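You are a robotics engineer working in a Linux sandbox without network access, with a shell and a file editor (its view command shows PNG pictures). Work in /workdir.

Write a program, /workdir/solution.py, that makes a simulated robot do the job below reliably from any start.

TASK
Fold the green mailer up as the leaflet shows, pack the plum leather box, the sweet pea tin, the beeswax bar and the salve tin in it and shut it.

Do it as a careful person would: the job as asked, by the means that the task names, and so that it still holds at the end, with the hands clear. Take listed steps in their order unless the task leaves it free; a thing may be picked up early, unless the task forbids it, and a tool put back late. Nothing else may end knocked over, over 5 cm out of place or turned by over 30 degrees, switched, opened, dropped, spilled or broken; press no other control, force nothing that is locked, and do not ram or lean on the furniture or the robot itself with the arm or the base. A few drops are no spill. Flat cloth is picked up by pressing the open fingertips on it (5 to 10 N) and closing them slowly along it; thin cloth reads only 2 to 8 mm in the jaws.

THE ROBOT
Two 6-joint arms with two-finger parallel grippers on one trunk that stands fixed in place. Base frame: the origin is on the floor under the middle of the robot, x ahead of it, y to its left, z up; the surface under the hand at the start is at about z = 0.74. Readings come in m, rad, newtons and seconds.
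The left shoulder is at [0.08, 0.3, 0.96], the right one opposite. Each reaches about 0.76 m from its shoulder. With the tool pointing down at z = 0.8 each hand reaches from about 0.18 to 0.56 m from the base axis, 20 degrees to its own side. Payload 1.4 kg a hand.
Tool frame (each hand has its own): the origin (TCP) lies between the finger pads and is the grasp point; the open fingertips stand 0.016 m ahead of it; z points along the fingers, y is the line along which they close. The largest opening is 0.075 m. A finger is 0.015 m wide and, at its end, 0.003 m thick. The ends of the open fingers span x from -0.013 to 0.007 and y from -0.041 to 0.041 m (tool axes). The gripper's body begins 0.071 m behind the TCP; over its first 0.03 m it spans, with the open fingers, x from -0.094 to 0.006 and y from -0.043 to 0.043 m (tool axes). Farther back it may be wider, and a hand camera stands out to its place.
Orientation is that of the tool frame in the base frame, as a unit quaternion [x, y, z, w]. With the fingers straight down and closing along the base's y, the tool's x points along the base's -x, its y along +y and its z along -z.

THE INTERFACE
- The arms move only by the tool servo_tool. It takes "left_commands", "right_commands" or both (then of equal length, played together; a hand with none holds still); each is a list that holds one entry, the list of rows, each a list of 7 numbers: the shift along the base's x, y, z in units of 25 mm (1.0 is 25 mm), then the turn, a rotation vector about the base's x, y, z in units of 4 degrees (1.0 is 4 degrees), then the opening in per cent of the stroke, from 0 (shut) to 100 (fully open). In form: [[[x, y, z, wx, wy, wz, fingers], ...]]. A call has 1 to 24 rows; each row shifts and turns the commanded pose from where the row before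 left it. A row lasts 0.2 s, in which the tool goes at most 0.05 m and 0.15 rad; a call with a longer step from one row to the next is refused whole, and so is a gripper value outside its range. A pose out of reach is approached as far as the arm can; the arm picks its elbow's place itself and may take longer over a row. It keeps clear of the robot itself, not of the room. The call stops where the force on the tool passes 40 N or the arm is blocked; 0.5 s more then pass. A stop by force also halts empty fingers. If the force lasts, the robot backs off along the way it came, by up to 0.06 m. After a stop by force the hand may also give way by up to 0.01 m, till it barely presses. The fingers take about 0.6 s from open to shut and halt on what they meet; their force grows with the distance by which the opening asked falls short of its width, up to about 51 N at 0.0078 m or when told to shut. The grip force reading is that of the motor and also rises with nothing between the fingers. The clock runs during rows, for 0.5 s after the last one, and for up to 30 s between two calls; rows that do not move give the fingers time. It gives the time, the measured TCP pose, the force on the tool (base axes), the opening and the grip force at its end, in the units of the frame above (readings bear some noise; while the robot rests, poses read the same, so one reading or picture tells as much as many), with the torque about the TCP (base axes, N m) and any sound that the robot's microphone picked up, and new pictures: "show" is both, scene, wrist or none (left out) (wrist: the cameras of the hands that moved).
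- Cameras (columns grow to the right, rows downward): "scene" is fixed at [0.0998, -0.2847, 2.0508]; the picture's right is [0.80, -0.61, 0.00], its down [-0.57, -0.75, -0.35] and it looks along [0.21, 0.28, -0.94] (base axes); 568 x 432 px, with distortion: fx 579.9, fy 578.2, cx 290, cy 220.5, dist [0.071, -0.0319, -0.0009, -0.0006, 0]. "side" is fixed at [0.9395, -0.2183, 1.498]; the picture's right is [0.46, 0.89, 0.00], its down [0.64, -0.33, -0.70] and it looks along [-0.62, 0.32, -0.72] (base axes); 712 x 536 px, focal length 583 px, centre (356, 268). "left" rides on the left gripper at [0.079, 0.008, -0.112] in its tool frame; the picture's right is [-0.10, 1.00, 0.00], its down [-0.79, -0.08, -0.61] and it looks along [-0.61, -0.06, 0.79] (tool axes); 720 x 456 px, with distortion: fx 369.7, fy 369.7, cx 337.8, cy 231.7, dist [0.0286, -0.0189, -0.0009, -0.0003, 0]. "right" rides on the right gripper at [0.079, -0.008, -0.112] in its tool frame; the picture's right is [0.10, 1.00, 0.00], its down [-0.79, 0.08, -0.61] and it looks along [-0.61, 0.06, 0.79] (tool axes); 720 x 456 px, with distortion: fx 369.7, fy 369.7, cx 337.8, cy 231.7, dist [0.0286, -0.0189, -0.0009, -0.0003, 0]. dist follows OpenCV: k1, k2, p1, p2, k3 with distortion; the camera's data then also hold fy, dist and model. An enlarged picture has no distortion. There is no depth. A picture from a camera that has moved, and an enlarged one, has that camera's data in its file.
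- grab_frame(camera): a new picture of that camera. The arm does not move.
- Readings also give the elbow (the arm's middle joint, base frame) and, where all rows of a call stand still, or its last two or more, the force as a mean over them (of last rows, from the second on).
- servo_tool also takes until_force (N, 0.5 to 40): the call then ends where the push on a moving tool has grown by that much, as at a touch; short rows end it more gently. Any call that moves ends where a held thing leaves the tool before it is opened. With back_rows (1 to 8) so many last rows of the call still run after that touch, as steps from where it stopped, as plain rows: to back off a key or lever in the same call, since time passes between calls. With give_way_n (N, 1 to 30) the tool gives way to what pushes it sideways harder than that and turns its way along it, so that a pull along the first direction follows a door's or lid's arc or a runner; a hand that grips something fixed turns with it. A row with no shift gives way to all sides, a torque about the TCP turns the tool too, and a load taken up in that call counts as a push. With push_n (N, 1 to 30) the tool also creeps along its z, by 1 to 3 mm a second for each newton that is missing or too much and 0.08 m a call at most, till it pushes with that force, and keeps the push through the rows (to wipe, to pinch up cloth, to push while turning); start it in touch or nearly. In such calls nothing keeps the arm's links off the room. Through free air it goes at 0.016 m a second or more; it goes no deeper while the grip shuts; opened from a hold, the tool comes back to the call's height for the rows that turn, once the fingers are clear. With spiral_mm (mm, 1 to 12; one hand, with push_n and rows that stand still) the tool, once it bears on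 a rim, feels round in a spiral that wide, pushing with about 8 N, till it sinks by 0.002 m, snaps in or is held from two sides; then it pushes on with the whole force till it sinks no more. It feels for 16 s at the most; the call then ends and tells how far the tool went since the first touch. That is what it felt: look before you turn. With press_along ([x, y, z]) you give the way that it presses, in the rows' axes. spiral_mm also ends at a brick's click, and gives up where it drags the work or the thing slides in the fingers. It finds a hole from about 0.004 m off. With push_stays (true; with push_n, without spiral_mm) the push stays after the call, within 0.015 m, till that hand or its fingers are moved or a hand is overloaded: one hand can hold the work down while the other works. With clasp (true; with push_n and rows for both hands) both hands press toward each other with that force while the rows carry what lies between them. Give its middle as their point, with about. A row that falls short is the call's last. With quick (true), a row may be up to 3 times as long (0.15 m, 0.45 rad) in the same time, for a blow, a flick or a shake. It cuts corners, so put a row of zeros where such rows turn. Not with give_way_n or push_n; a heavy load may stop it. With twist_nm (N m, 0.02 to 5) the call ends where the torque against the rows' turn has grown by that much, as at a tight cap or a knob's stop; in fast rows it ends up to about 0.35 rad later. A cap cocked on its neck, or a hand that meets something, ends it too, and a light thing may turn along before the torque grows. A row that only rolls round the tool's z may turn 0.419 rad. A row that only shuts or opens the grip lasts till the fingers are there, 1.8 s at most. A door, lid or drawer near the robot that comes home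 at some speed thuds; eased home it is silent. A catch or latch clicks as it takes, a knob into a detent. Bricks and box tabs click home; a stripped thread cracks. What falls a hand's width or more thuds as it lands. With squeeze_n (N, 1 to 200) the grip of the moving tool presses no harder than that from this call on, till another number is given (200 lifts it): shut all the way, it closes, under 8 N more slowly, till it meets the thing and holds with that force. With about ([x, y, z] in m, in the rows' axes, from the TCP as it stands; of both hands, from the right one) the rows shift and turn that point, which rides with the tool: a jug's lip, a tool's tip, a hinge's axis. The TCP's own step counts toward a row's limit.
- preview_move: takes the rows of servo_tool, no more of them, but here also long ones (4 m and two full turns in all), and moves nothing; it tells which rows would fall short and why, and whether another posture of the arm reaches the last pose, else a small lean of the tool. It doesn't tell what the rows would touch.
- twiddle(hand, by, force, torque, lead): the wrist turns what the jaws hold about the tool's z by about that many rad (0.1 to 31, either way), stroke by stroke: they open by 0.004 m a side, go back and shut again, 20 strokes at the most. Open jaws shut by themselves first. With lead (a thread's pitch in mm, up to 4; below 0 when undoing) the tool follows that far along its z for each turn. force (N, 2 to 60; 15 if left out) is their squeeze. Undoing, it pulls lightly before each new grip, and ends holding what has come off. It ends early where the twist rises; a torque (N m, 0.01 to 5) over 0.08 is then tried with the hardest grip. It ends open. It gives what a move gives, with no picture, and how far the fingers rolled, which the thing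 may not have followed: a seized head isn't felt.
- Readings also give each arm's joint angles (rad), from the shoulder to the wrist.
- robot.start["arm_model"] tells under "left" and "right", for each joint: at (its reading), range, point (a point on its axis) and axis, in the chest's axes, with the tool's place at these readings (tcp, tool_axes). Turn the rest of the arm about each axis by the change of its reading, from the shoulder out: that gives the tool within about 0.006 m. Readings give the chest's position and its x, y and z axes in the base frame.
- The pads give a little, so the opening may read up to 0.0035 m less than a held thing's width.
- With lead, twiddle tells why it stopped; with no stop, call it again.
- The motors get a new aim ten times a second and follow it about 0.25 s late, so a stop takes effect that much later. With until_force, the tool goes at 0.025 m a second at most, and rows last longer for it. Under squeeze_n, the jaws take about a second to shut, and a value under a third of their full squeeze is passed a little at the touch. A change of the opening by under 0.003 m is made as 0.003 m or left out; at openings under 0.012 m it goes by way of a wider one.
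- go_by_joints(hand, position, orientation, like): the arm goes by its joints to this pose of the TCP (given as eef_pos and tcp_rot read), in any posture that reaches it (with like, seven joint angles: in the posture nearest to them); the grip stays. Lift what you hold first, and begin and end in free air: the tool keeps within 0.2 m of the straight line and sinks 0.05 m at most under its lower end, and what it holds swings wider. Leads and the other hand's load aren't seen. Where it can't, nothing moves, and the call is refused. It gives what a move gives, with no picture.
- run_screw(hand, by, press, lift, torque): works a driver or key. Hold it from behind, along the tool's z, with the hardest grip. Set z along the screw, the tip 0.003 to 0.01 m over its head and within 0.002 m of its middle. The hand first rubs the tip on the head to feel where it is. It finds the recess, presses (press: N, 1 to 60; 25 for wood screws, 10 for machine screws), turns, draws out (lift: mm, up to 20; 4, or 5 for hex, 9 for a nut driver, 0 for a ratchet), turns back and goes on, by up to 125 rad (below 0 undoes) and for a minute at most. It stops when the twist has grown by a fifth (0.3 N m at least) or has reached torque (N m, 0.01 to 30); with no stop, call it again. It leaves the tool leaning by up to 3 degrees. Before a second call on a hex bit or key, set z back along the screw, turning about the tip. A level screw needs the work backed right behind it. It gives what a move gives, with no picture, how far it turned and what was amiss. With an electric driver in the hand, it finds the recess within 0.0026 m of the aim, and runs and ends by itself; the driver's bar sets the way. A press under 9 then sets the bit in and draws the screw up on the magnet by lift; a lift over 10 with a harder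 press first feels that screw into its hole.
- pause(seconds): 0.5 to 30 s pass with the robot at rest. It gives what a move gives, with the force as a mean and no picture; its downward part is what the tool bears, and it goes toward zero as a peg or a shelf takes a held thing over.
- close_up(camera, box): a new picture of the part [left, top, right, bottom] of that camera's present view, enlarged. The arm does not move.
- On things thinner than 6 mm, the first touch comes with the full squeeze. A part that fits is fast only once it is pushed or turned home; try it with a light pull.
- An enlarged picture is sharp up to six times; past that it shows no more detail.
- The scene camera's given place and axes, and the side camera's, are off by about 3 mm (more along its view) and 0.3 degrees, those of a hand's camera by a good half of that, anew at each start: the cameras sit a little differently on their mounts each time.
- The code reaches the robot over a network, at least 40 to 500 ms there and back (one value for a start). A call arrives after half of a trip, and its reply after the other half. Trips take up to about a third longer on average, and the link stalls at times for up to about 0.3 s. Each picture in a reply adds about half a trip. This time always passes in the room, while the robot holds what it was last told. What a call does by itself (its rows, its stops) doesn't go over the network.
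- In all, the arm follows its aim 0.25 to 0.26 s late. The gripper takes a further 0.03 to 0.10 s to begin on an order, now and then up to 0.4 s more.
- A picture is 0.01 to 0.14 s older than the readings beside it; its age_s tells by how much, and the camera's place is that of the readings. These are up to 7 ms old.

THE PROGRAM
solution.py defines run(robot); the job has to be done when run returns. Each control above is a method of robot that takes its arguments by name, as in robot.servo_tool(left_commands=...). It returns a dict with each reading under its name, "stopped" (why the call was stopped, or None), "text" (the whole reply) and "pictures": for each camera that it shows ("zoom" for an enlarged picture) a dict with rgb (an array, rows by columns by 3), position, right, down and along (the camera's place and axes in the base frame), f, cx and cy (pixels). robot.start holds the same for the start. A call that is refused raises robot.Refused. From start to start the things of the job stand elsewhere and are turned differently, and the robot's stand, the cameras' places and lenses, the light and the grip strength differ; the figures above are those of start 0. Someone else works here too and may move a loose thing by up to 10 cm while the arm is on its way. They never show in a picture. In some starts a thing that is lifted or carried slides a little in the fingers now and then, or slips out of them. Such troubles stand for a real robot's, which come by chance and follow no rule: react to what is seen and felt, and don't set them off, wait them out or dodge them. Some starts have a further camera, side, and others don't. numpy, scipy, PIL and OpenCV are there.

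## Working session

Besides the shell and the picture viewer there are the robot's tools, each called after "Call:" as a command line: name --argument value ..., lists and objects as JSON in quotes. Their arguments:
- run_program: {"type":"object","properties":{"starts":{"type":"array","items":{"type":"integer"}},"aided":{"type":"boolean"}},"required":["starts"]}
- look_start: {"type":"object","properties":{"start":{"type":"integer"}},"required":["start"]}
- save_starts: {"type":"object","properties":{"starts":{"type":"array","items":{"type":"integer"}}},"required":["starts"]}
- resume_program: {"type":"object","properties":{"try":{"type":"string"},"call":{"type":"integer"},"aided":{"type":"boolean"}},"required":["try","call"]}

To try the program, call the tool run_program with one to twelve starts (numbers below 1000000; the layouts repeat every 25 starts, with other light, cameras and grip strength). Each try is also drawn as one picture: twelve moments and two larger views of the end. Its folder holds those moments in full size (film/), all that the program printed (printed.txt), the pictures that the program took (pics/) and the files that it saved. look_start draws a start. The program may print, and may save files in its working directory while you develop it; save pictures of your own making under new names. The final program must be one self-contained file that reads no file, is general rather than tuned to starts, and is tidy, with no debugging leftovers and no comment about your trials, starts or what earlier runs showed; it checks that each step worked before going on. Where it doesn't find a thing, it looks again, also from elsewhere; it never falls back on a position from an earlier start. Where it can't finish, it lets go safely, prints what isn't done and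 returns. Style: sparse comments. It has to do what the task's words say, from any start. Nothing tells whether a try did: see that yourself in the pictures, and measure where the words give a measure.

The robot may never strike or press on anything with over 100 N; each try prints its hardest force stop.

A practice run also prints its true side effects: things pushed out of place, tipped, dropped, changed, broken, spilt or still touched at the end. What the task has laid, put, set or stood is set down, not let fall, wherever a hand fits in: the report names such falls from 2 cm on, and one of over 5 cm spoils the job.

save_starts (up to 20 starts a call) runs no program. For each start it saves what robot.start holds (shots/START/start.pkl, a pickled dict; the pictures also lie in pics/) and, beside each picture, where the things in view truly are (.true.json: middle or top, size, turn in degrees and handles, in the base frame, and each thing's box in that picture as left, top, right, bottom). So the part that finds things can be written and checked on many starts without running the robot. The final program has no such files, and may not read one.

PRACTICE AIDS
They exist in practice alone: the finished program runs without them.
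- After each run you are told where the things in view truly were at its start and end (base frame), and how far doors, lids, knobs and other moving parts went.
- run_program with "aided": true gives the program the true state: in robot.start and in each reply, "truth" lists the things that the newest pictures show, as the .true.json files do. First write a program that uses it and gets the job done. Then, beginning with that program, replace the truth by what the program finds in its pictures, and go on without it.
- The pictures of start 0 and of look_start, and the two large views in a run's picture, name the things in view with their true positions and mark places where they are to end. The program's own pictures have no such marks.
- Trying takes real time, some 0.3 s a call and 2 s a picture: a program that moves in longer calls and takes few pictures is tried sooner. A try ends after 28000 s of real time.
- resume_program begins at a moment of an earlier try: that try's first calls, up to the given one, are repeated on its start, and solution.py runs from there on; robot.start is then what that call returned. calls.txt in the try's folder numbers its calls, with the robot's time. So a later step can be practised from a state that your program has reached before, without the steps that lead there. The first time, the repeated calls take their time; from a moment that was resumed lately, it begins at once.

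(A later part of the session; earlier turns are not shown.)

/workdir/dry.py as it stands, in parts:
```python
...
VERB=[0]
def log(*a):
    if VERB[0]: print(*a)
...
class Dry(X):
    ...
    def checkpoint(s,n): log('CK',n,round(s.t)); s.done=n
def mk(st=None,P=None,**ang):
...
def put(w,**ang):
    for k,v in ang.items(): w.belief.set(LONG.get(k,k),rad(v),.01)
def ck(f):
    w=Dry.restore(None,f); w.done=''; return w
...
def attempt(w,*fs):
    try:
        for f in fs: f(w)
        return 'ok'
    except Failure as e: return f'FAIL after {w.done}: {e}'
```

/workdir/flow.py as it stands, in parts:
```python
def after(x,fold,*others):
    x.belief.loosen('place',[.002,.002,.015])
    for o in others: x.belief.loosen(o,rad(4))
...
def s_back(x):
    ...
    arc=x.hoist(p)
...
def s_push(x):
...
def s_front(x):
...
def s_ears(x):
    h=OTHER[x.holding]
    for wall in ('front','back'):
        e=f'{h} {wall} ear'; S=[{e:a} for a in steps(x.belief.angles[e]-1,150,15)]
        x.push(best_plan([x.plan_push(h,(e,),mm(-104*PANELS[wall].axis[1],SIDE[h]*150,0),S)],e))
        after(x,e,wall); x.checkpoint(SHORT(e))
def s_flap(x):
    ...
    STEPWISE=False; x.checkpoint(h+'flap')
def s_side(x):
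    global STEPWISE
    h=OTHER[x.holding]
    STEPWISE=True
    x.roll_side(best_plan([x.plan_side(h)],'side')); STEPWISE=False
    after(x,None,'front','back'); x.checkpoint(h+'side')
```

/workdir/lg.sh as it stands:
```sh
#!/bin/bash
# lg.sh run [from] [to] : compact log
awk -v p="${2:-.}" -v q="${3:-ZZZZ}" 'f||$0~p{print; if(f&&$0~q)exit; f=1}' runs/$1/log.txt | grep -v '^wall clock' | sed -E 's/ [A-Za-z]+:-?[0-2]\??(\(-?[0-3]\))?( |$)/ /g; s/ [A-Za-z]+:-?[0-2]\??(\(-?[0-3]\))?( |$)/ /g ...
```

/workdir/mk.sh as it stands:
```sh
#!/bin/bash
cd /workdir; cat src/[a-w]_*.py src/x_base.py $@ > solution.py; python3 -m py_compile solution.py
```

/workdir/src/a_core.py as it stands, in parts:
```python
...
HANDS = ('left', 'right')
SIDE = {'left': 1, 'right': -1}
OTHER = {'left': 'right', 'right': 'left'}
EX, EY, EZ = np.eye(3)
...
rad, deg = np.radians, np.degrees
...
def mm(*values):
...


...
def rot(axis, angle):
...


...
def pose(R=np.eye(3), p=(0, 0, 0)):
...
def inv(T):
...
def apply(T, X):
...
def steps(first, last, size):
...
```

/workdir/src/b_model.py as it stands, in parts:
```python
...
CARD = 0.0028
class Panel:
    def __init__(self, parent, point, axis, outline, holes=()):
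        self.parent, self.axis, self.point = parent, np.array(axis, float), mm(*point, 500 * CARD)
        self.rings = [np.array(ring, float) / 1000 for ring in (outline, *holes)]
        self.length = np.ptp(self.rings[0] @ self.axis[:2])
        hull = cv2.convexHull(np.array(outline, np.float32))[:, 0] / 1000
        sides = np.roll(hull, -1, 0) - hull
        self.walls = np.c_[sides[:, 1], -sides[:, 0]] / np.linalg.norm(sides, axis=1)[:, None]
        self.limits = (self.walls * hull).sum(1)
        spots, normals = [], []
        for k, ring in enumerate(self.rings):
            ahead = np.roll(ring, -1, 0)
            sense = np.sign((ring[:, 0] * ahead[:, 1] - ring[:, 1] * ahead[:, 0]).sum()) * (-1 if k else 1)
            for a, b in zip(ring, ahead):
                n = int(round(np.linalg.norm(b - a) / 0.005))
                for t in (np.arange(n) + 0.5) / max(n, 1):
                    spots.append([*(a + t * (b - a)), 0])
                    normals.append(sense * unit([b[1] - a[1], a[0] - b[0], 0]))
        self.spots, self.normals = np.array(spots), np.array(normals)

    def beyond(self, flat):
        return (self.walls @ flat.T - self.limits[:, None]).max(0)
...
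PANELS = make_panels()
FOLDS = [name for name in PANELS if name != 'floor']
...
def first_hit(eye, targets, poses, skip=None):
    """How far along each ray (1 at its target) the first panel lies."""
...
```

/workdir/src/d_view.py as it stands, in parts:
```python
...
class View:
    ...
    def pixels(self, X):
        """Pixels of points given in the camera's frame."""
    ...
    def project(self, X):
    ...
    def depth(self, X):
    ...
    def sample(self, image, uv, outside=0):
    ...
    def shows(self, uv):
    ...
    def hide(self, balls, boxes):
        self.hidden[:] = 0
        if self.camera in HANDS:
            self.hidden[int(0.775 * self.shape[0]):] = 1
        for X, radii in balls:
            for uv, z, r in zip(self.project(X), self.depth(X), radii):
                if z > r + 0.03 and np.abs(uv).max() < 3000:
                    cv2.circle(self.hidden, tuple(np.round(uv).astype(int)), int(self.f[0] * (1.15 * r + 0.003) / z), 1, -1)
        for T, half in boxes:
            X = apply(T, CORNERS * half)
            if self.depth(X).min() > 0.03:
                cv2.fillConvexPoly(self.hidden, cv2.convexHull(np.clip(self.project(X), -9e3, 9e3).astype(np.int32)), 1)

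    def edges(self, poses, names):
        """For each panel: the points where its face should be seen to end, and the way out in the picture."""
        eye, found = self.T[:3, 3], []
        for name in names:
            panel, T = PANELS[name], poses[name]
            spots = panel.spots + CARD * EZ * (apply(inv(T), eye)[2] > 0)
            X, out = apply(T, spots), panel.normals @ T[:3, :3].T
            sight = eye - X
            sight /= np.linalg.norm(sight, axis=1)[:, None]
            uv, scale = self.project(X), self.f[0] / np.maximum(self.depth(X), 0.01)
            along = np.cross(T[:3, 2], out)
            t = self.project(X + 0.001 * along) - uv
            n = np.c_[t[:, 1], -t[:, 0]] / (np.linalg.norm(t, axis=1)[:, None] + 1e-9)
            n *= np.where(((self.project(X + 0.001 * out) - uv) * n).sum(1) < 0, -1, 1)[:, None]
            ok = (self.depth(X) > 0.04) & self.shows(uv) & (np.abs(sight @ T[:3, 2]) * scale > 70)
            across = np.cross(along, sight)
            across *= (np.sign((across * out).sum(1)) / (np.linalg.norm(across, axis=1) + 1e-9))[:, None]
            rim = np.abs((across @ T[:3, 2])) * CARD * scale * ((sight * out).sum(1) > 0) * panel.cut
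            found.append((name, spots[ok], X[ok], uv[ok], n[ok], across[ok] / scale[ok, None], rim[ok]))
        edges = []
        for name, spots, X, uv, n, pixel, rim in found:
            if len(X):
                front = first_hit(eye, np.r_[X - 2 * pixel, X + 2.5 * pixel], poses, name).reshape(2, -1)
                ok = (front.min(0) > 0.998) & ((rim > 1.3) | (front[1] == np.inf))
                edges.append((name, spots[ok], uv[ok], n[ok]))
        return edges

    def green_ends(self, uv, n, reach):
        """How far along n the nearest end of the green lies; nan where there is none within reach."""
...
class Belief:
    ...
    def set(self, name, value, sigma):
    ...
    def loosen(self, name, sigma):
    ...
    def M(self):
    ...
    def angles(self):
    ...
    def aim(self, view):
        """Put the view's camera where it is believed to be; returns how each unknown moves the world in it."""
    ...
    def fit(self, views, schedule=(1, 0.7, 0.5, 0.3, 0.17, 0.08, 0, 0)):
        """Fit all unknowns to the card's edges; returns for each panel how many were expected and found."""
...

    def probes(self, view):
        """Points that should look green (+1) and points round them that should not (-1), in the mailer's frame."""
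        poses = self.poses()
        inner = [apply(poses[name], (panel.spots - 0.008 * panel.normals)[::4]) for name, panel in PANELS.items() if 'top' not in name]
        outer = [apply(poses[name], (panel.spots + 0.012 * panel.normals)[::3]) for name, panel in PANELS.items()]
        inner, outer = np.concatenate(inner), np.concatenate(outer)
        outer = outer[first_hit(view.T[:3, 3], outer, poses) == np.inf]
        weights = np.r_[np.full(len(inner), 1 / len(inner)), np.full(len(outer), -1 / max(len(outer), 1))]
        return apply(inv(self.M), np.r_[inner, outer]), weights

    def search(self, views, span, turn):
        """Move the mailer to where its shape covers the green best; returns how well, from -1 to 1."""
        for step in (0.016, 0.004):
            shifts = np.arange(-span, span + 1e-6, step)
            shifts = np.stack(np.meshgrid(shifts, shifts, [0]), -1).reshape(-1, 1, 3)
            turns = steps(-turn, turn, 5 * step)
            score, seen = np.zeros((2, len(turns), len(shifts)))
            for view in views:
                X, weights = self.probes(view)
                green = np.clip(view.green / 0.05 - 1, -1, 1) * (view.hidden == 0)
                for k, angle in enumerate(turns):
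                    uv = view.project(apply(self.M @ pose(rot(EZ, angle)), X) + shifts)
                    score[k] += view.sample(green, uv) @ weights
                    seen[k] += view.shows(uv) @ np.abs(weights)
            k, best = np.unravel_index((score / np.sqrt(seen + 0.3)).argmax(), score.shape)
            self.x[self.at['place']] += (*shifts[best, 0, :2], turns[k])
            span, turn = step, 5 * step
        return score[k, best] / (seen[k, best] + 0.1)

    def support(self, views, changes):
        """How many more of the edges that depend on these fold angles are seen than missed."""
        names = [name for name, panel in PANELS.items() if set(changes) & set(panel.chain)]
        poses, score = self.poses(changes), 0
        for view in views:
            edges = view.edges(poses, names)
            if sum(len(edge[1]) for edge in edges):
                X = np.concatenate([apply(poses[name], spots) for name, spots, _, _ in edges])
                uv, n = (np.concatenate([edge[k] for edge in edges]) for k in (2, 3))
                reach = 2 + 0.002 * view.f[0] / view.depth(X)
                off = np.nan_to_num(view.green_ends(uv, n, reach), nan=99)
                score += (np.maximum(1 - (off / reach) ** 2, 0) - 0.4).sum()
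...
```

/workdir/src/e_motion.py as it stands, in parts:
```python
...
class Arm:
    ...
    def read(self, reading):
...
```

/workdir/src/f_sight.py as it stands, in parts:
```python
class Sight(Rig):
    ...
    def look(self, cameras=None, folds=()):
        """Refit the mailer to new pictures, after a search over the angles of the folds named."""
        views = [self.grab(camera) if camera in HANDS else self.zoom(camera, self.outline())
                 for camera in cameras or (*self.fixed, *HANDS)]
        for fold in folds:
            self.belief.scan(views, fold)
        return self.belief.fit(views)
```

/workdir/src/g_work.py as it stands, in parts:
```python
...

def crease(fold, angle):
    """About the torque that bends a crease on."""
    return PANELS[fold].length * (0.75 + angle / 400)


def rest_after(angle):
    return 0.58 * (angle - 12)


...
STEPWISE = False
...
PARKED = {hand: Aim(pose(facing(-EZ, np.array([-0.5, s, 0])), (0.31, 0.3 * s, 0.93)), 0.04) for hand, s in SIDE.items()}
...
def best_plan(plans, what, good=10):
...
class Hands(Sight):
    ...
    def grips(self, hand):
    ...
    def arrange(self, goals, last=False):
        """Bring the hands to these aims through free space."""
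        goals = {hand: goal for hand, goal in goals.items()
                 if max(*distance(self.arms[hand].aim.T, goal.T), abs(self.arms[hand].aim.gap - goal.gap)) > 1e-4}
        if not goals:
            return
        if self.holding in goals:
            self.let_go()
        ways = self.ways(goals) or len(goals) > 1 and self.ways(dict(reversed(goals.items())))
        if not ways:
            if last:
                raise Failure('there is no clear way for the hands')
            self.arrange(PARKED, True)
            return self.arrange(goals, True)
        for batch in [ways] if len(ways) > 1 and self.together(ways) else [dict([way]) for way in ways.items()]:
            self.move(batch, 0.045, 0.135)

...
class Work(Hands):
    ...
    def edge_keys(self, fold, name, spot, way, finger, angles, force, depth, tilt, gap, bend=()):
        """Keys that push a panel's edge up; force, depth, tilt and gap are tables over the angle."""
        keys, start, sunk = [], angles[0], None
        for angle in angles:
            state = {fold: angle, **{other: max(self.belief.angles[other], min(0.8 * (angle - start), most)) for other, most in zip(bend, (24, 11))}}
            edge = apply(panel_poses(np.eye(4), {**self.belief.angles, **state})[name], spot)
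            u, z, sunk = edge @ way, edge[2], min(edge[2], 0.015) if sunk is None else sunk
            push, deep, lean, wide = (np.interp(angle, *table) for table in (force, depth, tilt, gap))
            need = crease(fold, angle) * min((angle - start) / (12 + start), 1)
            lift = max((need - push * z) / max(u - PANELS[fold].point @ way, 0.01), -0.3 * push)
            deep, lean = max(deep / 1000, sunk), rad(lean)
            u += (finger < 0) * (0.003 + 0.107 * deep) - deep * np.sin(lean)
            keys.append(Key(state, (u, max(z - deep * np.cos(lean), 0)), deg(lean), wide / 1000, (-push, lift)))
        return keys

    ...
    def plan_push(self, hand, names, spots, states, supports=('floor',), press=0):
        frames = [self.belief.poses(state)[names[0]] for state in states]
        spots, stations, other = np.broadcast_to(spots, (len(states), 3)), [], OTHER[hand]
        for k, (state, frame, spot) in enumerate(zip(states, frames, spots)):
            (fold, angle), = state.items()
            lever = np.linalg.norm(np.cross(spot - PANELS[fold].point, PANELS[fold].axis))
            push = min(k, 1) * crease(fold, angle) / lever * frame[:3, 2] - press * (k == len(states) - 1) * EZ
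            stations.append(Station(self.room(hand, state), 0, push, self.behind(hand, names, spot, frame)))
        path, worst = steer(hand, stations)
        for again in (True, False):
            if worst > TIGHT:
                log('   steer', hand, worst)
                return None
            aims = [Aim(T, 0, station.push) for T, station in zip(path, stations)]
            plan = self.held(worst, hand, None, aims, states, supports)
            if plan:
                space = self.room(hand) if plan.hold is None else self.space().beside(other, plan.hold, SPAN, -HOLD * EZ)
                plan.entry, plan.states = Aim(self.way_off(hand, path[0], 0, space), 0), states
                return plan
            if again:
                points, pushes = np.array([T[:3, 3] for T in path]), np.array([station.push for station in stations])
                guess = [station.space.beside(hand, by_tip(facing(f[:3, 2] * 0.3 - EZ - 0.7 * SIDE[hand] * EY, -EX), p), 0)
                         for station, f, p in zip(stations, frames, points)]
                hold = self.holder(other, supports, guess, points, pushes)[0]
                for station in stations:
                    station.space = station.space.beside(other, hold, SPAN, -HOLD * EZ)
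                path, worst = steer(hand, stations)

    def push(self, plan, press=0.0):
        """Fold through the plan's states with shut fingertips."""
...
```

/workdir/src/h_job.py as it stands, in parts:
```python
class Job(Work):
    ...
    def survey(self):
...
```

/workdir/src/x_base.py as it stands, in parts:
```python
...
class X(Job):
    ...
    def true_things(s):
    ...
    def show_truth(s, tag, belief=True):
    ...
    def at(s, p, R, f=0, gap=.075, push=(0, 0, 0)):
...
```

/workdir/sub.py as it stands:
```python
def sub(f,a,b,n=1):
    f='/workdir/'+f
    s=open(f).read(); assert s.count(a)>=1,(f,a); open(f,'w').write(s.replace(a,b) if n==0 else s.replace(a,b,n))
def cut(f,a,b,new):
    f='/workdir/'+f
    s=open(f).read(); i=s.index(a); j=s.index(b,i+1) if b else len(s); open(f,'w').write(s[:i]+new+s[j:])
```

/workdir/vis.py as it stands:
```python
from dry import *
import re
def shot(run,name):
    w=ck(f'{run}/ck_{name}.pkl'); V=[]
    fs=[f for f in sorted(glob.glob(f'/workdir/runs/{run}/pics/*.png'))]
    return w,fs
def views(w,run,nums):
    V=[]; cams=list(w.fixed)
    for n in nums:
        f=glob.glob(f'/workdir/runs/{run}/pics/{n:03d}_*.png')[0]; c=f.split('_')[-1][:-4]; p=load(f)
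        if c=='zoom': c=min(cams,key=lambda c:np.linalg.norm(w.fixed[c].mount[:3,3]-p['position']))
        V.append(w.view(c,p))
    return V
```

View /workdir/pics/a.png

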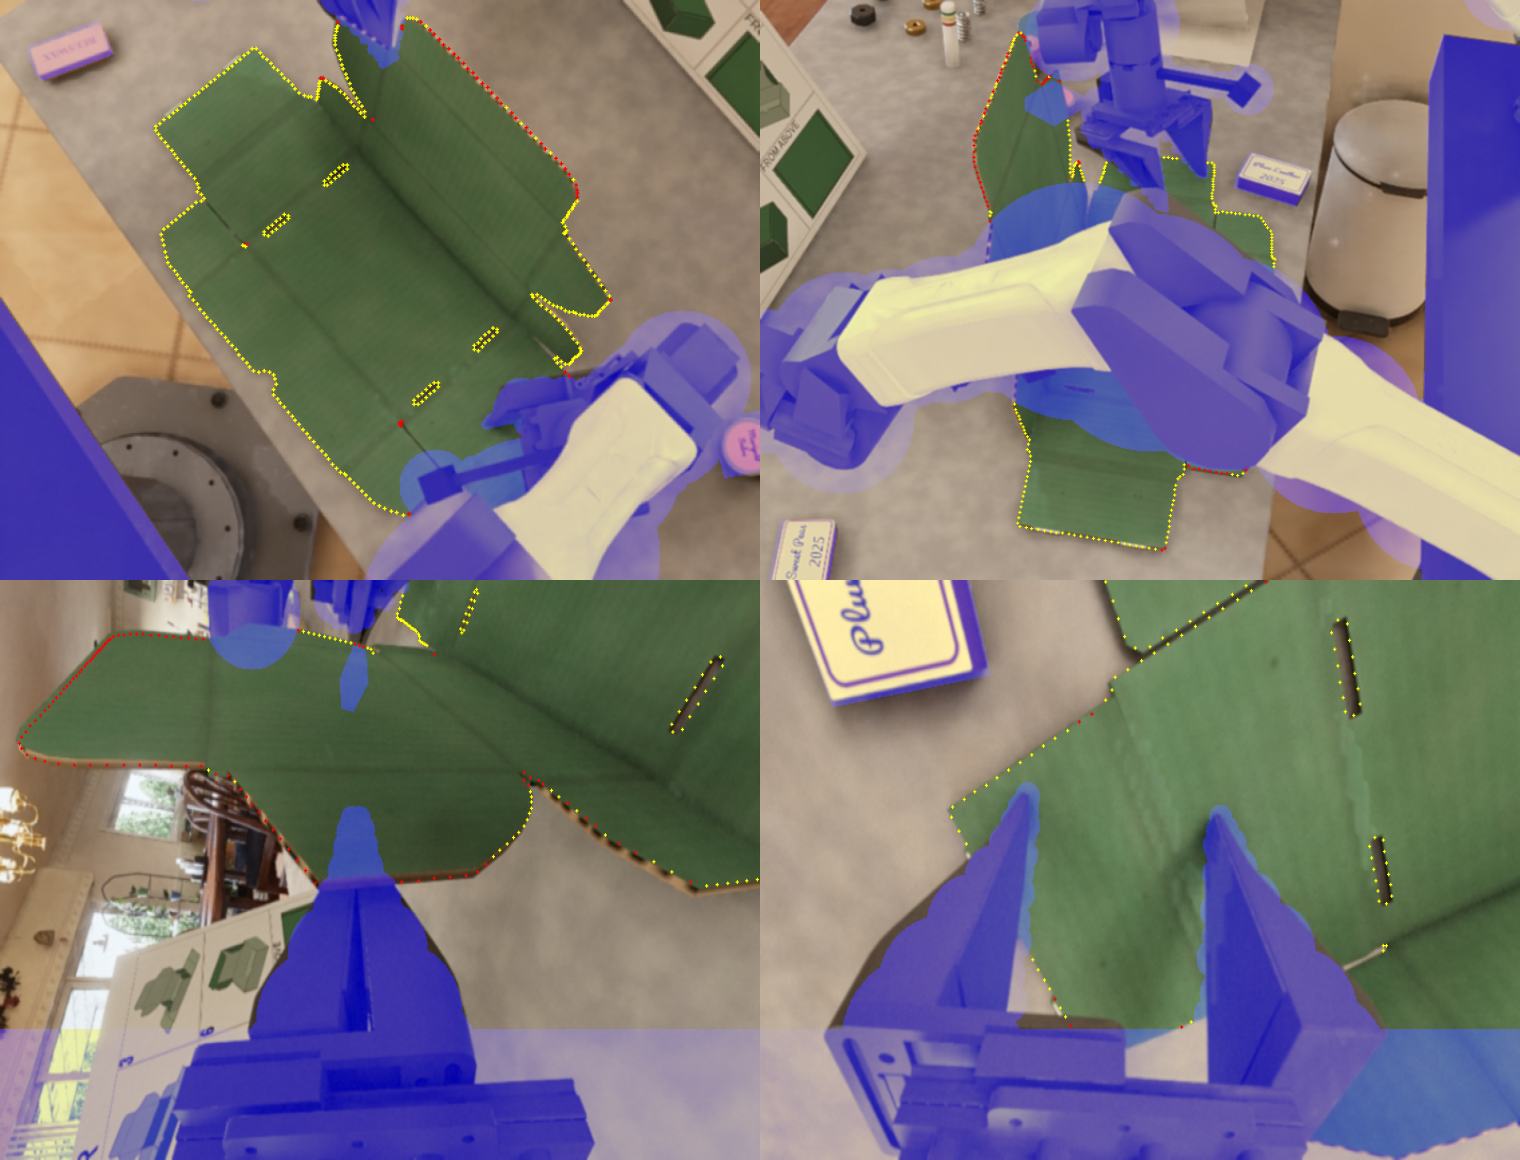

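```bash
cd /workdir; python3 - <<'E'
from sub import *
sub('src/d_view.py',"""    def edges(self, poses, names):""","""    def cover(self, poses):
        \"\"\"The green less the other colours within the panels' outlines, in square metres at one metre.\"\"\"
        inside = np.zeros(self.greenness.shape, np.uint8)
        for name, T in poses.items():
            X = apply(inv(self.T) @ T, PANELS[name].corners)
            X = X[X[:, 2] > 0.03]
            if len(X) > 2:
                corners = np.clip(self.pixels(X) - 0.5, -4e3, 4e3) * 8
                cv2.fillConvexPoly(inside, cv2.convexHull(corners.astype(np.int32)), 1, shift=4)
        return self.greenness[inside > 0].sum() * 4 / self.f.prod()

    def edges(self, poses, names):""")
sub('src/d_view.py',"""np.clip(self.project(X), -9e3, 9e3).astype(np.int32)), 1)
""","""np.clip(self.project(X), -9e3, 9e3).astype(np.int32)), 1)
        self.greenness = cv2.resize(np.clip(self.green / 0.04 - 1, -1, 1) * (self.hidden == 0), None, fx=0.5, fy=0.5, interpolation=cv2.INTER_AREA)
""")
sub('src/b_model.py',"""        self.spots, self.normals = np.array(spots), np.array(normals)
""","""        self.spots, self.normals = np.array(spots), np.array(normals)
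        self.corners = np.r_[np.c_[hull, 0 * hull[:, 0]], self.spots[::5]] + CARD / 2 * EZ
""")
cut('src/d_view.py',"    def probes(self",None,'''    def probes(self, view):
        """Points that should look green (+1) and points round them that should not (-1), in the mailer's frame."""
        poses = self.poses()
        inner = [apply(poses[name], (panel.spots - 0.008 * panel.normals)[::4]) for name, panel in PANELS.items() if 'top' not in name]
        outer = [apply(poses[name], (panel.spots + 0.012 * panel.normals)[::3]) for name, panel in PANELS.items()]
        inner, outer = np.concatenate(inner), np.concatenate(outer)
        outer = outer[first_hit(view.T[:3, 3], outer, poses) == np.inf]
        weights = np.r_[np.full(len(inner), 1 / len(inner)), np.full(len(outer), -1 / max(len(outer), 1))]
        return apply(inv(self.M), np.r_[inner, outer]), weights

    def search(self, views, span, turn):
        """Move the mailer to where its shape covers the green best; returns how well, from -1 to 1."""
        for step in (0.016, 0.004):
            shifts = np.arange(-span, span + 1e-6, step)
            shifts = np.stack(np.meshgrid(shifts, shifts, [0]), -1).reshape(-1, 1, 3)
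            turns = steps(-turn, turn, 5 * step)
            score, seen = np.zeros((2, len(turns), len(shifts)))
            for view in views:
                X, weights = self.probes(view)
                for k, angle in enumerate(turns):
                    uv = view.project(apply(self.M @ pose(rot(EZ, angle)), X) + shifts)
                    score[k] += view.sample(view.greenness, uv / 2) @ weights
                    seen[k] += view.shows(uv) @ np.abs(weights)
            k, best = np.unravel_index((score / np.sqrt(seen + 0.3)).argmax(), score.shape)
            self.x[self.at['place']] += (*shifts[best, 0, :2], turns[k])
            span, turn = step, 5 * step
        self.set('place', self['place'].copy(), (0.005, 0.005, 0.025))
        return score[k, best] / (seen[k, best] + 0.1)

    def support(self, views, changes):
        """How well the pictures bear these fold angles out, by outline and by edges."""
        names = [name for name, panel in PANELS.items() if set(changes) & set(panel.chain)]
        poses, score = self.poses(changes), 0
        for view in views:
            score += view.cover(poses) * max(view.depth(self.M[:3, 3]), 0.15) ** 2 / 3e-5
            edges = view.edges(poses, names)
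            if sum(len(edge[1]) for edge in edges):
                X = np.concatenate([apply(poses[name], spots) for name, spots, _, _ in edges])
                uv, n = (np.concatenate([edge[k] for edge in edges]) for k in (2, 3))
                reach = 2 + 0.0025 * view.f[0] / view.depth(X)
                off = np.nan_to_num(view.green_ends(uv, n, reach), nan=99)
                score += (np.maximum(1 - (off / reach) ** 2, 0) - 0.3).sum()
        return score

    def scan(self, views, fold):
        """Set a fold to the angle that the pictures bear out best."""
        now, doubt = deg(self[fold][0]), max(deg(self.doubt(fold)[0]), 2)

        def best(angles):
            return max(angles, key=lambda angle: self.support(views, {fold: angle}) - 2.5 * np.log1p(((angle - now) / doubt) ** 2 / 2))

        rough = best([now, *steps(max(now - 70, -30), min(now + 50, 130), 4)])
        self.set(fold, rad(best(rough + np.arange(-3, 4))), rad(min(doubt, 3)))

    def refit(self, views, folds=()):
        """Fit, with a search for these folds' angles and for whatever is not seen where it should be."""
        for name in FOLDS:
            self.loosen(name, rad(np.clip(abs(self.angles[name]) / 8, 0.3, 2)))
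        self.loosen('place', (0.001, 0.001, 0.005))
        for fold in folds:
            self.scan(views, fold)
        for span in (0.016, 0.128, None):
            x, P = self.x.copy(), self.P.copy()
            tally = self.fit(views)
            lost = [name for name in FOLDS if poor(sum(tally[other] for other in FOLDS if name in PANELS[other].chain))]
            astray = poor(sum(count for name, count in tally.items() if abs(sum(self.angles[fold] for fold in PANELS[name].chain)) < 4))
            if not span or len(views) < 2 or not astray and (span > 0.1 or not lost):
                return tally
            self.x, self.P = x, P
            for view in views:
                self.aim(view)
            if astray:
                self.search(views, span, 4 * span)
            for fold in lost:
                self.scan(views, fold)


def poor(count):
    return count[1] < 0.55 * count[0] - 2
''')
sub('src/f_sight.py',"""        for fold in folds:
            self.belief.scan(views, fold)
        return self.belief.fit(views)""","        return self.belief.refit(views, folds)")
E
cat > t9.py <<'E'
from vis import *
for run in ('029_start16','029_start2','029_start22','029_start5'):
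    L=open(f'runs/{run}/log.txt').read()
    for name,n in re.findall(r'CHECKPOINT (\w+) (\d+)',L)[1:]:
        w=ck(f'{run}/ck_{name}.pkl')
        nums=sorted(int(f.split('/')[-1][:3]) for f in glob.glob(f'runs/{run}/pics/*.png'))
        # the last look = consecutive pictures ending in right
        calls=[l.split() for l in open(f'runs/{run}/calls.txt')]
        k=sum(c[3] in('close_up','grab_frame') for c in calls if c[0].isdigit() and int(c[0])<=int(n))
        nums=[a for a in nums if a>0][:k][-(len(w.fixed)+2):]
        V=views(w,run,nums); t=time.time()
        T=w.belief.refit(V); VERB[0]=1
        w.seen=set(w.ang); w.show_truth(f'{run[9:]} {name} {sum(T.values()).astype(int)} {time.time()-t:.1f}'); VERB[0]=0
E
python3 t9.py | sed -E 's/ [A-Za-z]+:-?[0-2]( |$)/ /g; s/ [A-Za-z]+:-?[0-2]( |$)/ /g;s/ +/ /g'
```

```text
 16 backpry [1110 1030] 0.6 24 34s dM [0.9, 0.1] -0.1 Rbe:20
 16 backhoist [992 903] 0.7 42 60s dM [1.7, -0.7] 0.2 Rbe:18 back:24
 16 back [834 764] 1.8 58 98s dM [1.8, 0.1] 0.2 Lbe:-6(-4) back:144(77) 
 16 frontpry [887 836] 1.6 73 120s dM [2.1, 0.0] 0.3 Lbe:-6 Rfe:20 back:76 
 16 fronthoist [794 720] 2.0 86 139s dM [1.6, -0.9] -0.3 Lbe:-6 Rfe:22 Rtop:1(-9) back:74 front:54 
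 16 grip [931 833] 3.1 99 156s dM [2.4, 0.0] -0.3 Lbe:-6 Rfe:22 back:73 front:90 
 16 Rfe [966 894] 1.6 110 173s dM [2.6, 0.1] -0.3 Lbe:-6 Rfe:82 back:73 front:90 
 16 Rbe [990 905] 3.7 121 190s dM [2.3, -0.1] -0.4 Lbe:-6 Rbe:72 Rfe:82 back:57 front:91 
 16 rightflap [1100 1027] 4.2 133 207s dM [1.7, -0.8] 0.3 Lbe:-6 Rbe:72 Rfe:85 Rinner:1(4) Router:25 Rtop:8(4) back:57 front:90 
 16 rightside [854 655] 2.8 160 235s dM [3.1, -0.3] -0.2 Lbe:-6 Rbe:119(89) Rfe:114(85) Rinner:63(92) Router:99 Rtop:20(92) back:64 front:69 
 2 backpry [1024 960] 0.6 23 36s dM [-1.0, -3.3] -0.1 Rbe:16
 2 backhoist [1002 916] 0.7 42 66s dM [-0.8, -3.3] -0.0 Rbe:15 back:25
 2 back [658 593] 2.5 57 99s dM [-1.3, -4.5] -0.2 Lbe:-12 Rbe:-8 back:148(85) lid:6(3)
 2 frontpry [709 648] 1.3 72 124s dM [-1.2, -4.5] -0.2 Lbe:-12 Lfe:18 Rbe:-8(5) back:82(85) lid:6(3)
 2 fronthoist [557 491] 2.3 86 147s dM [-0.8, -4.1] -0.4 Lbe:-12 Lfe:17(15) Rbe:-8 Rwing:-1(-3) back:80(83) front:48 lid:6(3)
 2 grip [532 459] 1.8 100 168s dM [-1.9, -3.9] 0.3 Lbe:-12 Lfe:18 Rbe:-8(13) back:78(81) front:90 lid:6(3)
 2 Lfe [790 61] 11.1 116 202s dM [45.1, -72.2] 9.6 Lbe:-12(57) Lfe:20(84) Louter:-0(52) Ltop:1(22) Lwing:1(79) Rbe:-8(-1) Router:0(12) Rwing:-1(-29) back:76(71) front:51(92) lid:6(3) tuck:-0(-7)
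 2 Lbe [593 89] 10.0 128 224s dM [64.4, -119.4] 4.1 tilt30 Lbe:-12(8) Lfe:19(84) Louter:0(82) Ltop:1(12) Lwing:1(35) Rbe:-8(-3) Router:0(7) back:75(81) front:29(103) lid:6(4) tuck:-0(39)
 2 leftflap [674 179] 11.0 143 252s dM [57.6, -26.1] 0.4 tilt28 Lbe:-12(-33) Lfe:19(84) Linner:0(-5) Louter:0(54) Ltop:1(-16) Lwing:1(-16) Rbe:-8(-6) Router:0(69) Rwing:-1(6) back:74(80) front:28(103) lid:6(4)
 2 leftside [692 97] 10.2 169 287s dM [31.5, 6.8] -7.3 tilt2 Lbe:-12(-34) Lfe:8(86) Linner:0(90) Louter:0(53) Ltop:1(90) Lwing:1(-26) Rbe:-8(-11) Rfe:1(-26) Router:4(10) Rwing:-1(7) back:73(67) front:32(77) lid:5(3)
 22 backpry [834 797] 1.0 23 38s dM [-1.8, -1.1] -0.3 Rbe:19
 22 backhoist [1004 901] 1.0 41 70s dM [-2.3, -1.6] 0.5 Rbe:18 back:26 
 22 back [770 600] 3.0 56 107s dM [-2.4, -1.8] -0.2 Lbe:-9(-1) Rbe:-3(-7) Rwing:1(-8) back:147(97) lid:25(2) tuck:-0(28)
 5 backpry [841 795] 0.7 24 33s dM [1.7, 1.2] 0.1 Lbe:18
 5 backhoist [1030 925] 0.7 41 58s dM [1.8, 0.9] -0.3 Lbe:17 back:24
 5 back [875 818] 3.2 56 90s dM [1.0, 0.7] -0.2 Rbe:-6 back:76 
 5 frontpry [863 767] 3.7 73 116s dM [1.3, 0.5] -0.2 Lfe:17 Rbe:-6 back:76 
 5 fronthoist [721 622] 2.9 86 134s dM [2.2, 0.7] 0.1 Lbe:-2(14) Lfe:18 Lwing:1(-0) Rbe:-6 Rwing:0(-2) back:74(76) front:48 lid:1(-1)
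 5 grip [629 507] 2.6 99 151s dM [1.6, 0.8] -0.3 Lbe:-2(13) Lfe:18 Lwing:1(-1) Rbe:-6(2) Rwing:0(-2) back:72(74) front:90 lid:1(-2)
 5 Lfe [735 643] 2.9 110 168s dM [1.6, 1.0] -0.3 Lfe:82 Rbe:-6(0) back:72 front:90 
 5 Lbe [672 619] 3.5 120 181s dM [1.7, 1.0] -0.3 Lfe:64 Rbe:-6 back:72 front:90
```

```bash
cd /workdir; ./lg.sh 029_start2 'CHECKPOINT fronthoist' 'CHECKPOINT Lfe' | cut -c1-210; ls runs/029_start2/pics | grep png | tr '\n' ' ' | cut -c500-900
```

```text
CHECKPOINT fronthoist 86
 grip right 22 0
88 154s r [-119,-53,73] e[-3,-1,-2] F[0,2,2] g40 
 LOOK [108,63] 89 154s dM [-0.8,-4.1] -0.4 Lbe:-12(4) Lfe:17 Rbe:-8?(15) back:80(85) front:48 lid:6(3)
90 156s r [-107,-52,55] e[0,-3,-2] F[-1,0,4] g40 
91 158s r [-93,-47,29] e[0,-2,-2] F[-2,-4,1] g40 
92 160s r [-89,-50,32] e[-4,-5,-4] F[-3,-1,-3] g8 
93 161s l [-86,130,30] e[-1,-2,1] F[-1,2,2] g60 
94 163s l [-90,130,34] e[-4,-2,5] F[0,1,4] g75 
95 164s l [-30,148,48] e[13,0,-17] F[-6,-1,2] g75 
96 168s r [-64,-48,41] e[1,-3,0] F[-3,0,15] g2 
 LOOK [412,315] 100 168s dM [-1.8,-3.9] 0.4 Lbe:-12(4) Lfe:18 Rbe:-8?(15) back:78(85) front:90 lid:6?(3)
CHECKPOINT grip 100
101 174s r [-67,-47,40] e[0,-3,-2] F[-3,-3,1] g2 
102 176s r [-69,-46,39] e[-1,-2,-2] F[-3,-2,1] g26 
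103 178s r [-68,-51,85] e[-1,-2,0] F[0,1,-2] g26 
104 184s l [-53,238,126] e[21,-7,-49] F[4,0,0] g40 r [-25,-233,135] e[22,124,-39] F[4,3,0] g40 
105 187s l [-70,240,171] e[2,-1,-3] F[1,-1,1] g40 r [-50,-358,174] e[-2,0,-1] F[4,1,1] g40 
106 193s l [-69,160,51] e[1,-1,1] F[0,0,2] g0 
107 195s l [-69,161,49] e[1,1,-2] F[1,0,3] g0 
 LOOK [112,7] 108 195s dM [23.1,-0.9] 2.4 Lbe:-12(4) Lfe:19 Rbe:-8?(15) back:77(85) front:51(90) lid:6(3)
109 197s l [-59,149,36] e[-2,0,-3] F[-2,1,2] g0 
110 200s l [-50,66,39] e[-10,-2,0] F[-3,0,2] g0 
 MID 111 200s dM [60.9,-68.4] 5.4 Lbe:-12(4) Lfe:20 Rbe:-8?(15) back:76(85) front:51(90) lid:6(3)
 force left [0.6 0.7 0.3] ff [-1.3 -0.8 -0. ]
112 202s l [-37,136,58] e[0,-1,1] F[2,0,-3] g0 
 LOOK [623,9] 116 202s dM [68.5,-64.8] 2.1 Lbe:-12(4) Lfe:20(84) Rbe:-8?(15) back:76?(85) front:51(90) lid:6?(3)
CHECKPOINT Lfe 116
m.png 106_left.png 107_right.png 111_right.png 120_zoom.png 121_zoom.png 122_left.png 123_right.png 134_left.png 137_zoom.png 139_zoom.png 140_zoom.png 141_left.png 142_right.png 147_left.png 150_zoom.png 153_zoom.png 154_zoom.png 155_left.png 156_right.png 162_left.png 168_zoom.png 170_zoom.png 171_zoom.png 172_left.png 173_right.png 179_left.png 183_zoom.png 185_zoom.png 187_zoom.png 189_zoom.png
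```

```bash
cd /workdir; python3 - <<'E'
from sub import *
sub('src/g_work.py',"push = min(k, 1) * crease(fold, angle) / lever * frame[:3, 2]","push = crease(fold, angle, states[0][fold]) / lever * frame[:3, 2]")
cut('src/g_work.py',"def crease(","def rest_after",'''def crease(fold, angle, rest):
    """About the torque that holds a crease at this angle."""
    return PANELS[fold].length * (0.75 + angle / 400) * min((angle - rest) / (12 + 0.8 * max(rest, 0)), 1)


''')
sub('src/g_work.py',"crease(fold, angle) * min((angle - start) / (12 + start), 1)","crease(fold, angle, start)")
sub('src/g_work.py',"""            self.arrange(PARKED, True)
""","""            self.arrange({hand: PARKED[hand] for hand in HANDS if hand in goals or not self.grips(hand)}, True)
""")
sub('flow.py',"mm(-104*PANELS[wall].axis[1],SIDE[h]*150,0)","mm(-104 if wall=='front' else 93,SIDE[h]*150,0)")
sub('flow.py',"steps(x.belief.angles[e]-1,150,15)","steps(x.belief.angles[e]-1,145,15)")
sub('flow.py',"def s_side(x):\n    global STEPWISE\n    h=OTHER[x.holding]\n","""def s_raise(x):
    h=OTHER[x.holding]
    if x.belief.angles['back']<83:
        S=[{'back':a} for a in steps(x.belief.angles['back']-3,95,8)]
        x.push(best_plan((x.plan_push(h,(h+' wing','lid'),mm(a,SIDE[h]*b,0),S) for a,b in ((200,104),(230,104),(175,104),(250,85))),'lid',25))
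        after(x,'back','lid'); x.checkpoint('raise')
def s_side(x):
    global STEPWISE
    h=OTHER[x.holding]
""")
E
cat > exp.py <<'E'
@guard
def run(robot):
    x=X(robot); x.true_things()
    x.survey(); x.checkpoint('survey')
    s_back(x); s_push(x)
    if x.belief.angles['back']<80: s_push(x)
    s_front(x)
    for k in range(2):
        s_ears(x); s_flap(x); s_raise(x); s_side(x)
        if x.ang[x.holding[0].upper()+'inner']+x.ang[x.holding[0].upper()+'top']<140: break
E
cat > t9.py <<'E'
from dry import *
def fix(w): put(w,back=87,Lbe=-12,Rbe=-12)
def knock(w): put(w,back=74)
for st in (16,2,22,5,21,18,6,9):
    w=mk(st); t=time.time()
    print(st,attempt(w,s_back,s_push,fix,s_front,s_ears,s_flap,knock,s_raise,fix,s_side),round(w.t),round(time.time()-t))
E
python3 t9.py | grep -v wall
```

```text
16 FAIL after backhoist: there is no clear way for the hands 45 12
2 ok 202 18
22 ok 203 13
5 ok 205 16
21 FAIL after backhoist: there is no clear way for the hands 45 9
18 FAIL after back: no hand can get at the ear 69 4
6 FAIL after backhoist: no hand can get at the lid 43 2
9 FAIL after fronthoist: no hand can get at the front 105 5
```

```bash
cd /workdir; ./mk.sh flow.py exp.py
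```

```text
(no output)
```

Call:
run_program --starts '[2,22,5]' --aided true

```text
start 2: the program ran to its end; ended at 383 s after 233 calls; force stops 0; side effects: gift box right front ear is still touched; picture: runs/031_start2/film.png
truly, at the start (base frame, m): green mailer middle [0.376, 0.053, 0.741], turned -93.0 degrees; plum leather box middle [0.579, -0.196, 0.749], turned 85.0 degrees; green mailer inside top [0.38, 0.053, 0.743], turned -93.0 degrees; sweet pea tin middle [0.381, 0.348, 0.748], turned 174.0 degrees; beeswax bar middle [0.437, 0.411, 0.748], turned 12.0 degrees; salve tin middle [0.448, -0.283, 0.749], turned 20.0 degrees; green mailer right outer wall middle [0.369, -0.089, 0.741], turned to 0.0 degrees (shut 90.0, open 0.0); green mailer right front ear middle [0.27, -0.076, 0.741], turned to -0.0 degrees (shut 90.0, open 0.0); green mailer right wall top middle [0.367, -0.126, 0.741], turned to 0.0 degrees (shut 90.0, open 0.0); green mailer right inner wall middle [0.365, -0.163, 0.741], turned to 0.0 degrees (shut 90.0, open 0.0); green mailer right back ear middle [0.468, -0.087, 0.741], turned to 0.0 degrees (shut 90.0, open 0.0); green mailer front wall middle [0.276, 0.058, 0.741], turned to 0.0 degrees (shut 90.0, open 0.0); green mailer left front ear middle [0.284, 0.193, 0.741], turned to -0.0 degrees (shut 90.0, open 0.0); green mailer left outer wall middle [0.384, 0.196, 0.741], turned to 0.0 degrees (shut 90.0, open 0.0); green mailer left wall top middle [0.386, 0.233, 0.741], turned to 0.0 degrees (shut 90.0, open 0.0); green mailer back wall middle [0.477, 0.048, 0.741], turned to -0.0 degrees (shut 90.0, open 0.0)
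truly, at the end (base frame, m): green mailer middle [0.377, 0.045, 0.743], turned -93.0 degrees; plum leather box middle [0.579, -0.196, 0.749], turned 85.0 degrees; green mailer inside top [0.381, 0.045, 0.745], turned -93.0 degrees; sweet pea tin middle [0.381, 0.348, 0.748], turned 174.0 degrees; beeswax bar middle [0.437, 0.411, 0.748], turned 12.0 degrees; salve tin middle [0.448, -0.283, 0.749], turned 20.0 degrees; green mailer right front ear middle [0.335, -0.06, 0.774], turned to 86.6 degrees (shut 90.0, open 0.0); green mailer right back ear middle [0.413, -0.069, 0.778], turned to 77.6 degrees (shut 90.0, open 0.0); green mailer right outer wall middle [0.369, -0.097, 0.741], turned to 1.0 degrees (shut 90.0, open 0.0); green mailer left front ear middle [0.319, 0.183, 0.779], turned to 0.0 degrees (shut 90.0, open 0.0); green mailer right wall top middle [0.367, -0.134, 0.743], turned to 18.7 degrees (shut 90.0, open 0.0); green mailer front wall middle [0.311, 0.048, 0.777], turned to 90.7 degrees (shut 90.0, open 0.0); green mailer right inner wall middle [0.365, -0.169, 0.754], turned to -1.1 degrees (shut 90.0, open 0.0); green mailer left outer wall middle [0.385, 0.187, 0.746], turned to 0.1 degrees (shut 90.0, open 0.0); green mailer right lid wing middle [0.457, -0.085, 0.874], turned to 0.6 degrees (shut 90.0, open 0.0); green mailer back wall middle [0.448, 0.04, 0.777], turned to 81.7 degrees (shut 90.0, open 0.0)
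truly, parts that move: green mailer right outer wall turns from 90 (shut) to 0 (open) degrees: 0 at the start, 0 to 13.9 on the way, 1 at the end; green mailer right front ear turns from 90 (shut) to 0 (open) degrees: -0 at the start, -0 to 152.3 on the way, 86.6 at the end; green mailer right wall top turns from 90 (shut) to 0 (open) degrees: 0 at the start, 0 to 42 on the way, 18.7 at the end; green mailer right inner wall turns from 90 (shut) to 0 (open) degrees: 0 at the start, -3.4 to 14.5 on the way, -1.1 at the end; green mailer right back ear turns from 90 (shut) to 0 (open) degrees: 0 at the start, -18.5 to 145.6 on the way, 77.6 at the end; green mailer front wall turns from 90 (shut) to 0 (open) degrees: 0 at the start, 0 to 91 on the way, 90.7 at the end; green mailer left front ear turns from 90 (shut) to 0 (open) degrees: -0 at the start, -0 to -0 on the way, 0 at the end; green mailer left outer wall turns from 90 (shut) to 0 (open) degrees: 0 at the start, 0 to 0.2 on the way, 0.1 at the end

start 22: the program ran to its end; ended at 448 s after 243 calls; force stops 0; side effects: gift box left side is still touched; gift box left inner is still touched; picture: runs/031_start22/film.png
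truly, at the start (base frame, m): green mailer middle [0.38, -0.007, 0.741], turned -89.0 degrees; plum leather box middle [0.399, -0.413, 0.749], turned -32.0 degrees; green mailer inside top [0.384, -0.007, 0.743], turned -89.0 degrees; sweet pea tin middle [0.583, 0.227, 0.748], turned -30.0 degrees; beeswax bar middle [0.361, 0.309, 0.748], turned 30.0 degrees; salve tin middle [0.517, -0.389, 0.749], turned -178.0 degrees; green mailer left front ear middle [0.278, 0.126, 0.741], turned to -0.0 degrees (shut 90.0, open 0.0); green mailer right inner wall middle [0.385, -0.224, 0.741], turned to 0.0 degrees (shut 90.0, open 0.0); green mailer right wall top middle [0.384, -0.187, 0.741], turned to 0.0 degrees (shut 90.0, open 0.0); green mailer left outer wall middle [0.377, 0.135, 0.741], turned to 0.0 degrees (shut 90.0, open 0.0); green mailer right outer wall middle [0.383, -0.15, 0.741], turned to 0.0 degrees (shut 90.0, open 0.0); green mailer right front ear middle [0.284, -0.144, 0.741], turned to -0.0 degrees (shut 90.0, open 0.0); green mailer left wall top middle [0.376, 0.173, 0.741], turned to 0.0 degrees (shut 90.0, open 0.0); green mailer left inner wall middle [0.375, 0.21, 0.741], turned to 0.0 degrees (shut 90.0, open 0.0); green mailer front wall middle [0.28, -0.009, 0.741], turned to 0.0 degrees (shut 90.0, open 0.0); green mailer right back ear middle [0.482, -0.14, 0.741], turned to 0.0 degrees (shut 90.0, open 0.0)
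truly, at the end (base frame, m): green mailer middle [0.383, -0.009, 0.742], turned -92.0 degrees; plum leather box middle [0.399, -0.413, 0.749], turned -32.0 degrees; green mailer inside top [0.387, -0.009, 0.743], turned -92.0 degrees; sweet pea tin middle [0.583, 0.227, 0.748], turned -30.0 degrees; beeswax bar middle [0.361, 0.309, 0.748], turned 30.0 degrees; salve tin middle [0.517, -0.389, 0.749], turned -178.0 degrees; green mailer left inner wall middle [0.387, 0.093, 0.778], turned to 110.8 degrees (shut 90.0, open 0.0); green mailer left outer wall middle [0.387, 0.1, 0.776], turned to 90.0 degrees (shut 90.0, open 0.0); green mailer left front ear middle [0.347, 0.098, 0.777], turned to 89.6 degrees (shut 90.0, open 0.0); green mailer left wall top middle [0.387, 0.096, 0.811], turned to 69.2 degrees (shut 90.0, open 0.0); green mailer right inner wall middle [0.379, -0.129, 0.814], turned to 71.5 degrees (shut 90.0, open 0.0); green mailer left back ear middle [0.427, 0.095, 0.777], turned to 89.6 degrees (shut 90.0, open 0.0); green mailer right front ear middle [0.338, -0.116, 0.778], turned to 82.1 degrees (shut 90.0, open 0.0); green mailer right wall top middle [0.377, -0.159, 0.799], turned to 34.8 degrees (shut 90.0, open 0.0); green mailer right outer wall middle [0.378, -0.138, 0.769], turned to 51.4 degrees (shut 90.0, open 0.0); green mailer right back ear middle [0.419, -0.119, 0.778], turned to 82.4 degrees (shut 90.0, open 0.0)
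truly, parts that move: green mailer left front ear turns from 90 (shut) to 0 (open) degrees: -0 at the start, -0 to 151.5 on the way, 89.6 at the end; green mailer right inner wall turns from 90 (shut) to 0 (open) degrees: 0 at the start, -0.2 to 121.6 on the way, 71.5 at the end; green mailer right wall top turns from 90 (shut) to 0 (open) degrees: 0 at the start, 0 to 67.2 on the way, 34.8 at the end; green mailer left outer wall turns from 90 (shut) to 0 (open) degrees: 0 at the start, 0 to 90.3 on the way, 90 at the end; green mailer right outer wall turns from 90 (shut) to 0 (open) degrees: 0 at the start, -1.7 to 90.4 on the way, 51.4 at the end; green mailer right front ear turns from 90 (shut) to 0 (open) degrees: -0 at the start, -0 to 151.9 on the way, 82.1 at the end; green mailer left wall top turns from 90 (shut) to 0 (open) degrees: 0 at the start, 0 to 77.9 on the way, 69.2 at the end; green mailer left inner wall turns from 90 (shut) to 0 (open) degrees: 0 at the start, -0.3 to 110.8 on the way, 110.8 at the end

start 5: the program ran to its end; ended at 269 s after 180 calls; force stops 0; side effects: gift box left side is still touched; gift box left inner is still touched; picture: runs/031_start5/film.png
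truly, at the start (base frame, m): green mailer middle [0.435, -0.029, 0.741], turned -87.0 degrees; plum leather box middle [0.317, -0.266, 0.749], turned 168.0 degrees; green mailer inside top [0.439, -0.029, 0.743], turned -87.0 degrees; sweet pea tin middle [0.622, 0.295, 0.748], turned -74.0 degrees; beeswax bar middle [0.33, 0.32, 0.748], turned 165.0 degrees; salve tin middle [0.59, -0.34, 0.749], turned -118.0 degrees; green mailer right front ear middle [0.343, -0.169, 0.741], turned to -0.0 degrees (shut 90.0, open 0.0); green mailer right wall top middle [0.444, -0.209, 0.741], turned to 0.0 degrees (shut 90.0, open 0.0); green mailer right outer wall middle [0.442, -0.172, 0.741], turned to 0.0 degrees (shut 90.0, open 0.0); green mailer right inner wall middle [0.446, -0.246, 0.741], turned to 0.0 degrees (shut 90.0, open 0.0); green mailer left front ear middle [0.329, 0.1, 0.741], turned to -0.0 degrees (shut 90.0, open 0.0); green mailer left outer wall middle [0.427, 0.113, 0.741], turned to 0.0 degrees (shut 90.0, open 0.0); green mailer left wall top middle [0.425, 0.15, 0.741], turned to 0.0 degrees (shut 90.0, open 0.0); green mailer front wall middle [0.335, -0.035, 0.741], turned to 0.0 degrees (shut 90.0, open 0.0); green mailer right back ear middle [0.541, -0.159, 0.741], turned to 0.0 degrees (shut 90.0, open 0.0); green mailer left inner wall middle [0.423, 0.187, 0.741], turned to 0.0 degrees (shut 90.0, open 0.0)
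truly, at the end (base frame, m): green mailer middle [0.431, -0.027, 0.741], turned -83.0 degrees; plum leather box middle [0.317, -0.266, 0.749], turned 168.0 degrees; green mailer inside top [0.435, -0.026, 0.743], turned -83.0 degrees; sweet pea tin middle [0.622, 0.295, 0.748], turned -74.0 degrees; beeswax bar middle [0.33, 0.32, 0.748], turned 165.0 degrees; salve tin middle [0.59, -0.34, 0.749], turned -118.0 degrees; green mailer left wall top middle [0.418, 0.08, 0.813], turned to 26.2 degrees (shut 90.0, open 0.0); green mailer left inner wall middle [0.42, 0.056, 0.79], turned to 112.8 degrees (shut 90.0, open 0.0); green mailer left outer wall middle [0.417, 0.081, 0.776], turned to 89.5 degrees (shut 90.0, open 0.0); green mailer left front ear middle [0.374, 0.072, 0.78], turned to 89.5 degrees (shut 90.0, open 0.0); green mailer left back ear middle [0.461, 0.083, 0.78], turned to 89.5 degrees (shut 90.0, open 0.0); green mailer right front ear middle [0.375, -0.17, 0.774], turned to 1.2 degrees (shut 90.0, open 0.0); green mailer front wall middle [0.358, -0.036, 0.775], turned to 78.2 degrees (shut 90.0, open 0.0); green mailer left lid wing middle [0.507, 0.106, 0.873], turned to 1.5 degrees (shut 90.0, open 0.0); green mailer back wall middle [0.504, -0.018, 0.775], turned to 78.1 degrees (shut 90.0, open 0.0); green mailer right outer wall middle [0.448, -0.168, 0.742], turned to 0.1 degrees (shut 90.0, open 0.0)
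truly, parts that move: green mailer right front ear turns from 90 (shut) to 0 (open) degrees: -0 at the start, -0 to 1.3 on the way, 1.2 at the end; green mailer right wall top turns from 90 (shut) to 0 (open) degrees: 0 at the start, 0 to 0.1 on the way, 0 at the end; green mailer right outer wall turns from 90 (shut) to 0 (open) degrees: 0 at the start, 0 to 0.1 on the way, 0.1 at the end; green mailer right inner wall turns from 90 (shut) to 0 (open) degrees: 0 at the start, -0.1 to 0 on the way, -0 at the end; green mailer left front ear turns from 90 (shut) to 0 (open) degrees: -0 at the start, -0 to 154.1 on the way, 89.5 at the end; green mailer left outer wall turns from 90 (shut) to 0 (open) degrees: 0 at the start, 0 to 90.4 on the way, 89.5 at the end; green mailer left wall top turns from 90 (shut) to 0 (open) degrees: 0 at the start, 0 to 45.3 on the way, 26.2 at the end; green mailer front wall turns from 90 (shut) to 0 (open) degrees: 0 at the start, 0 to 91.4 on the way, 78.2 at the end
```

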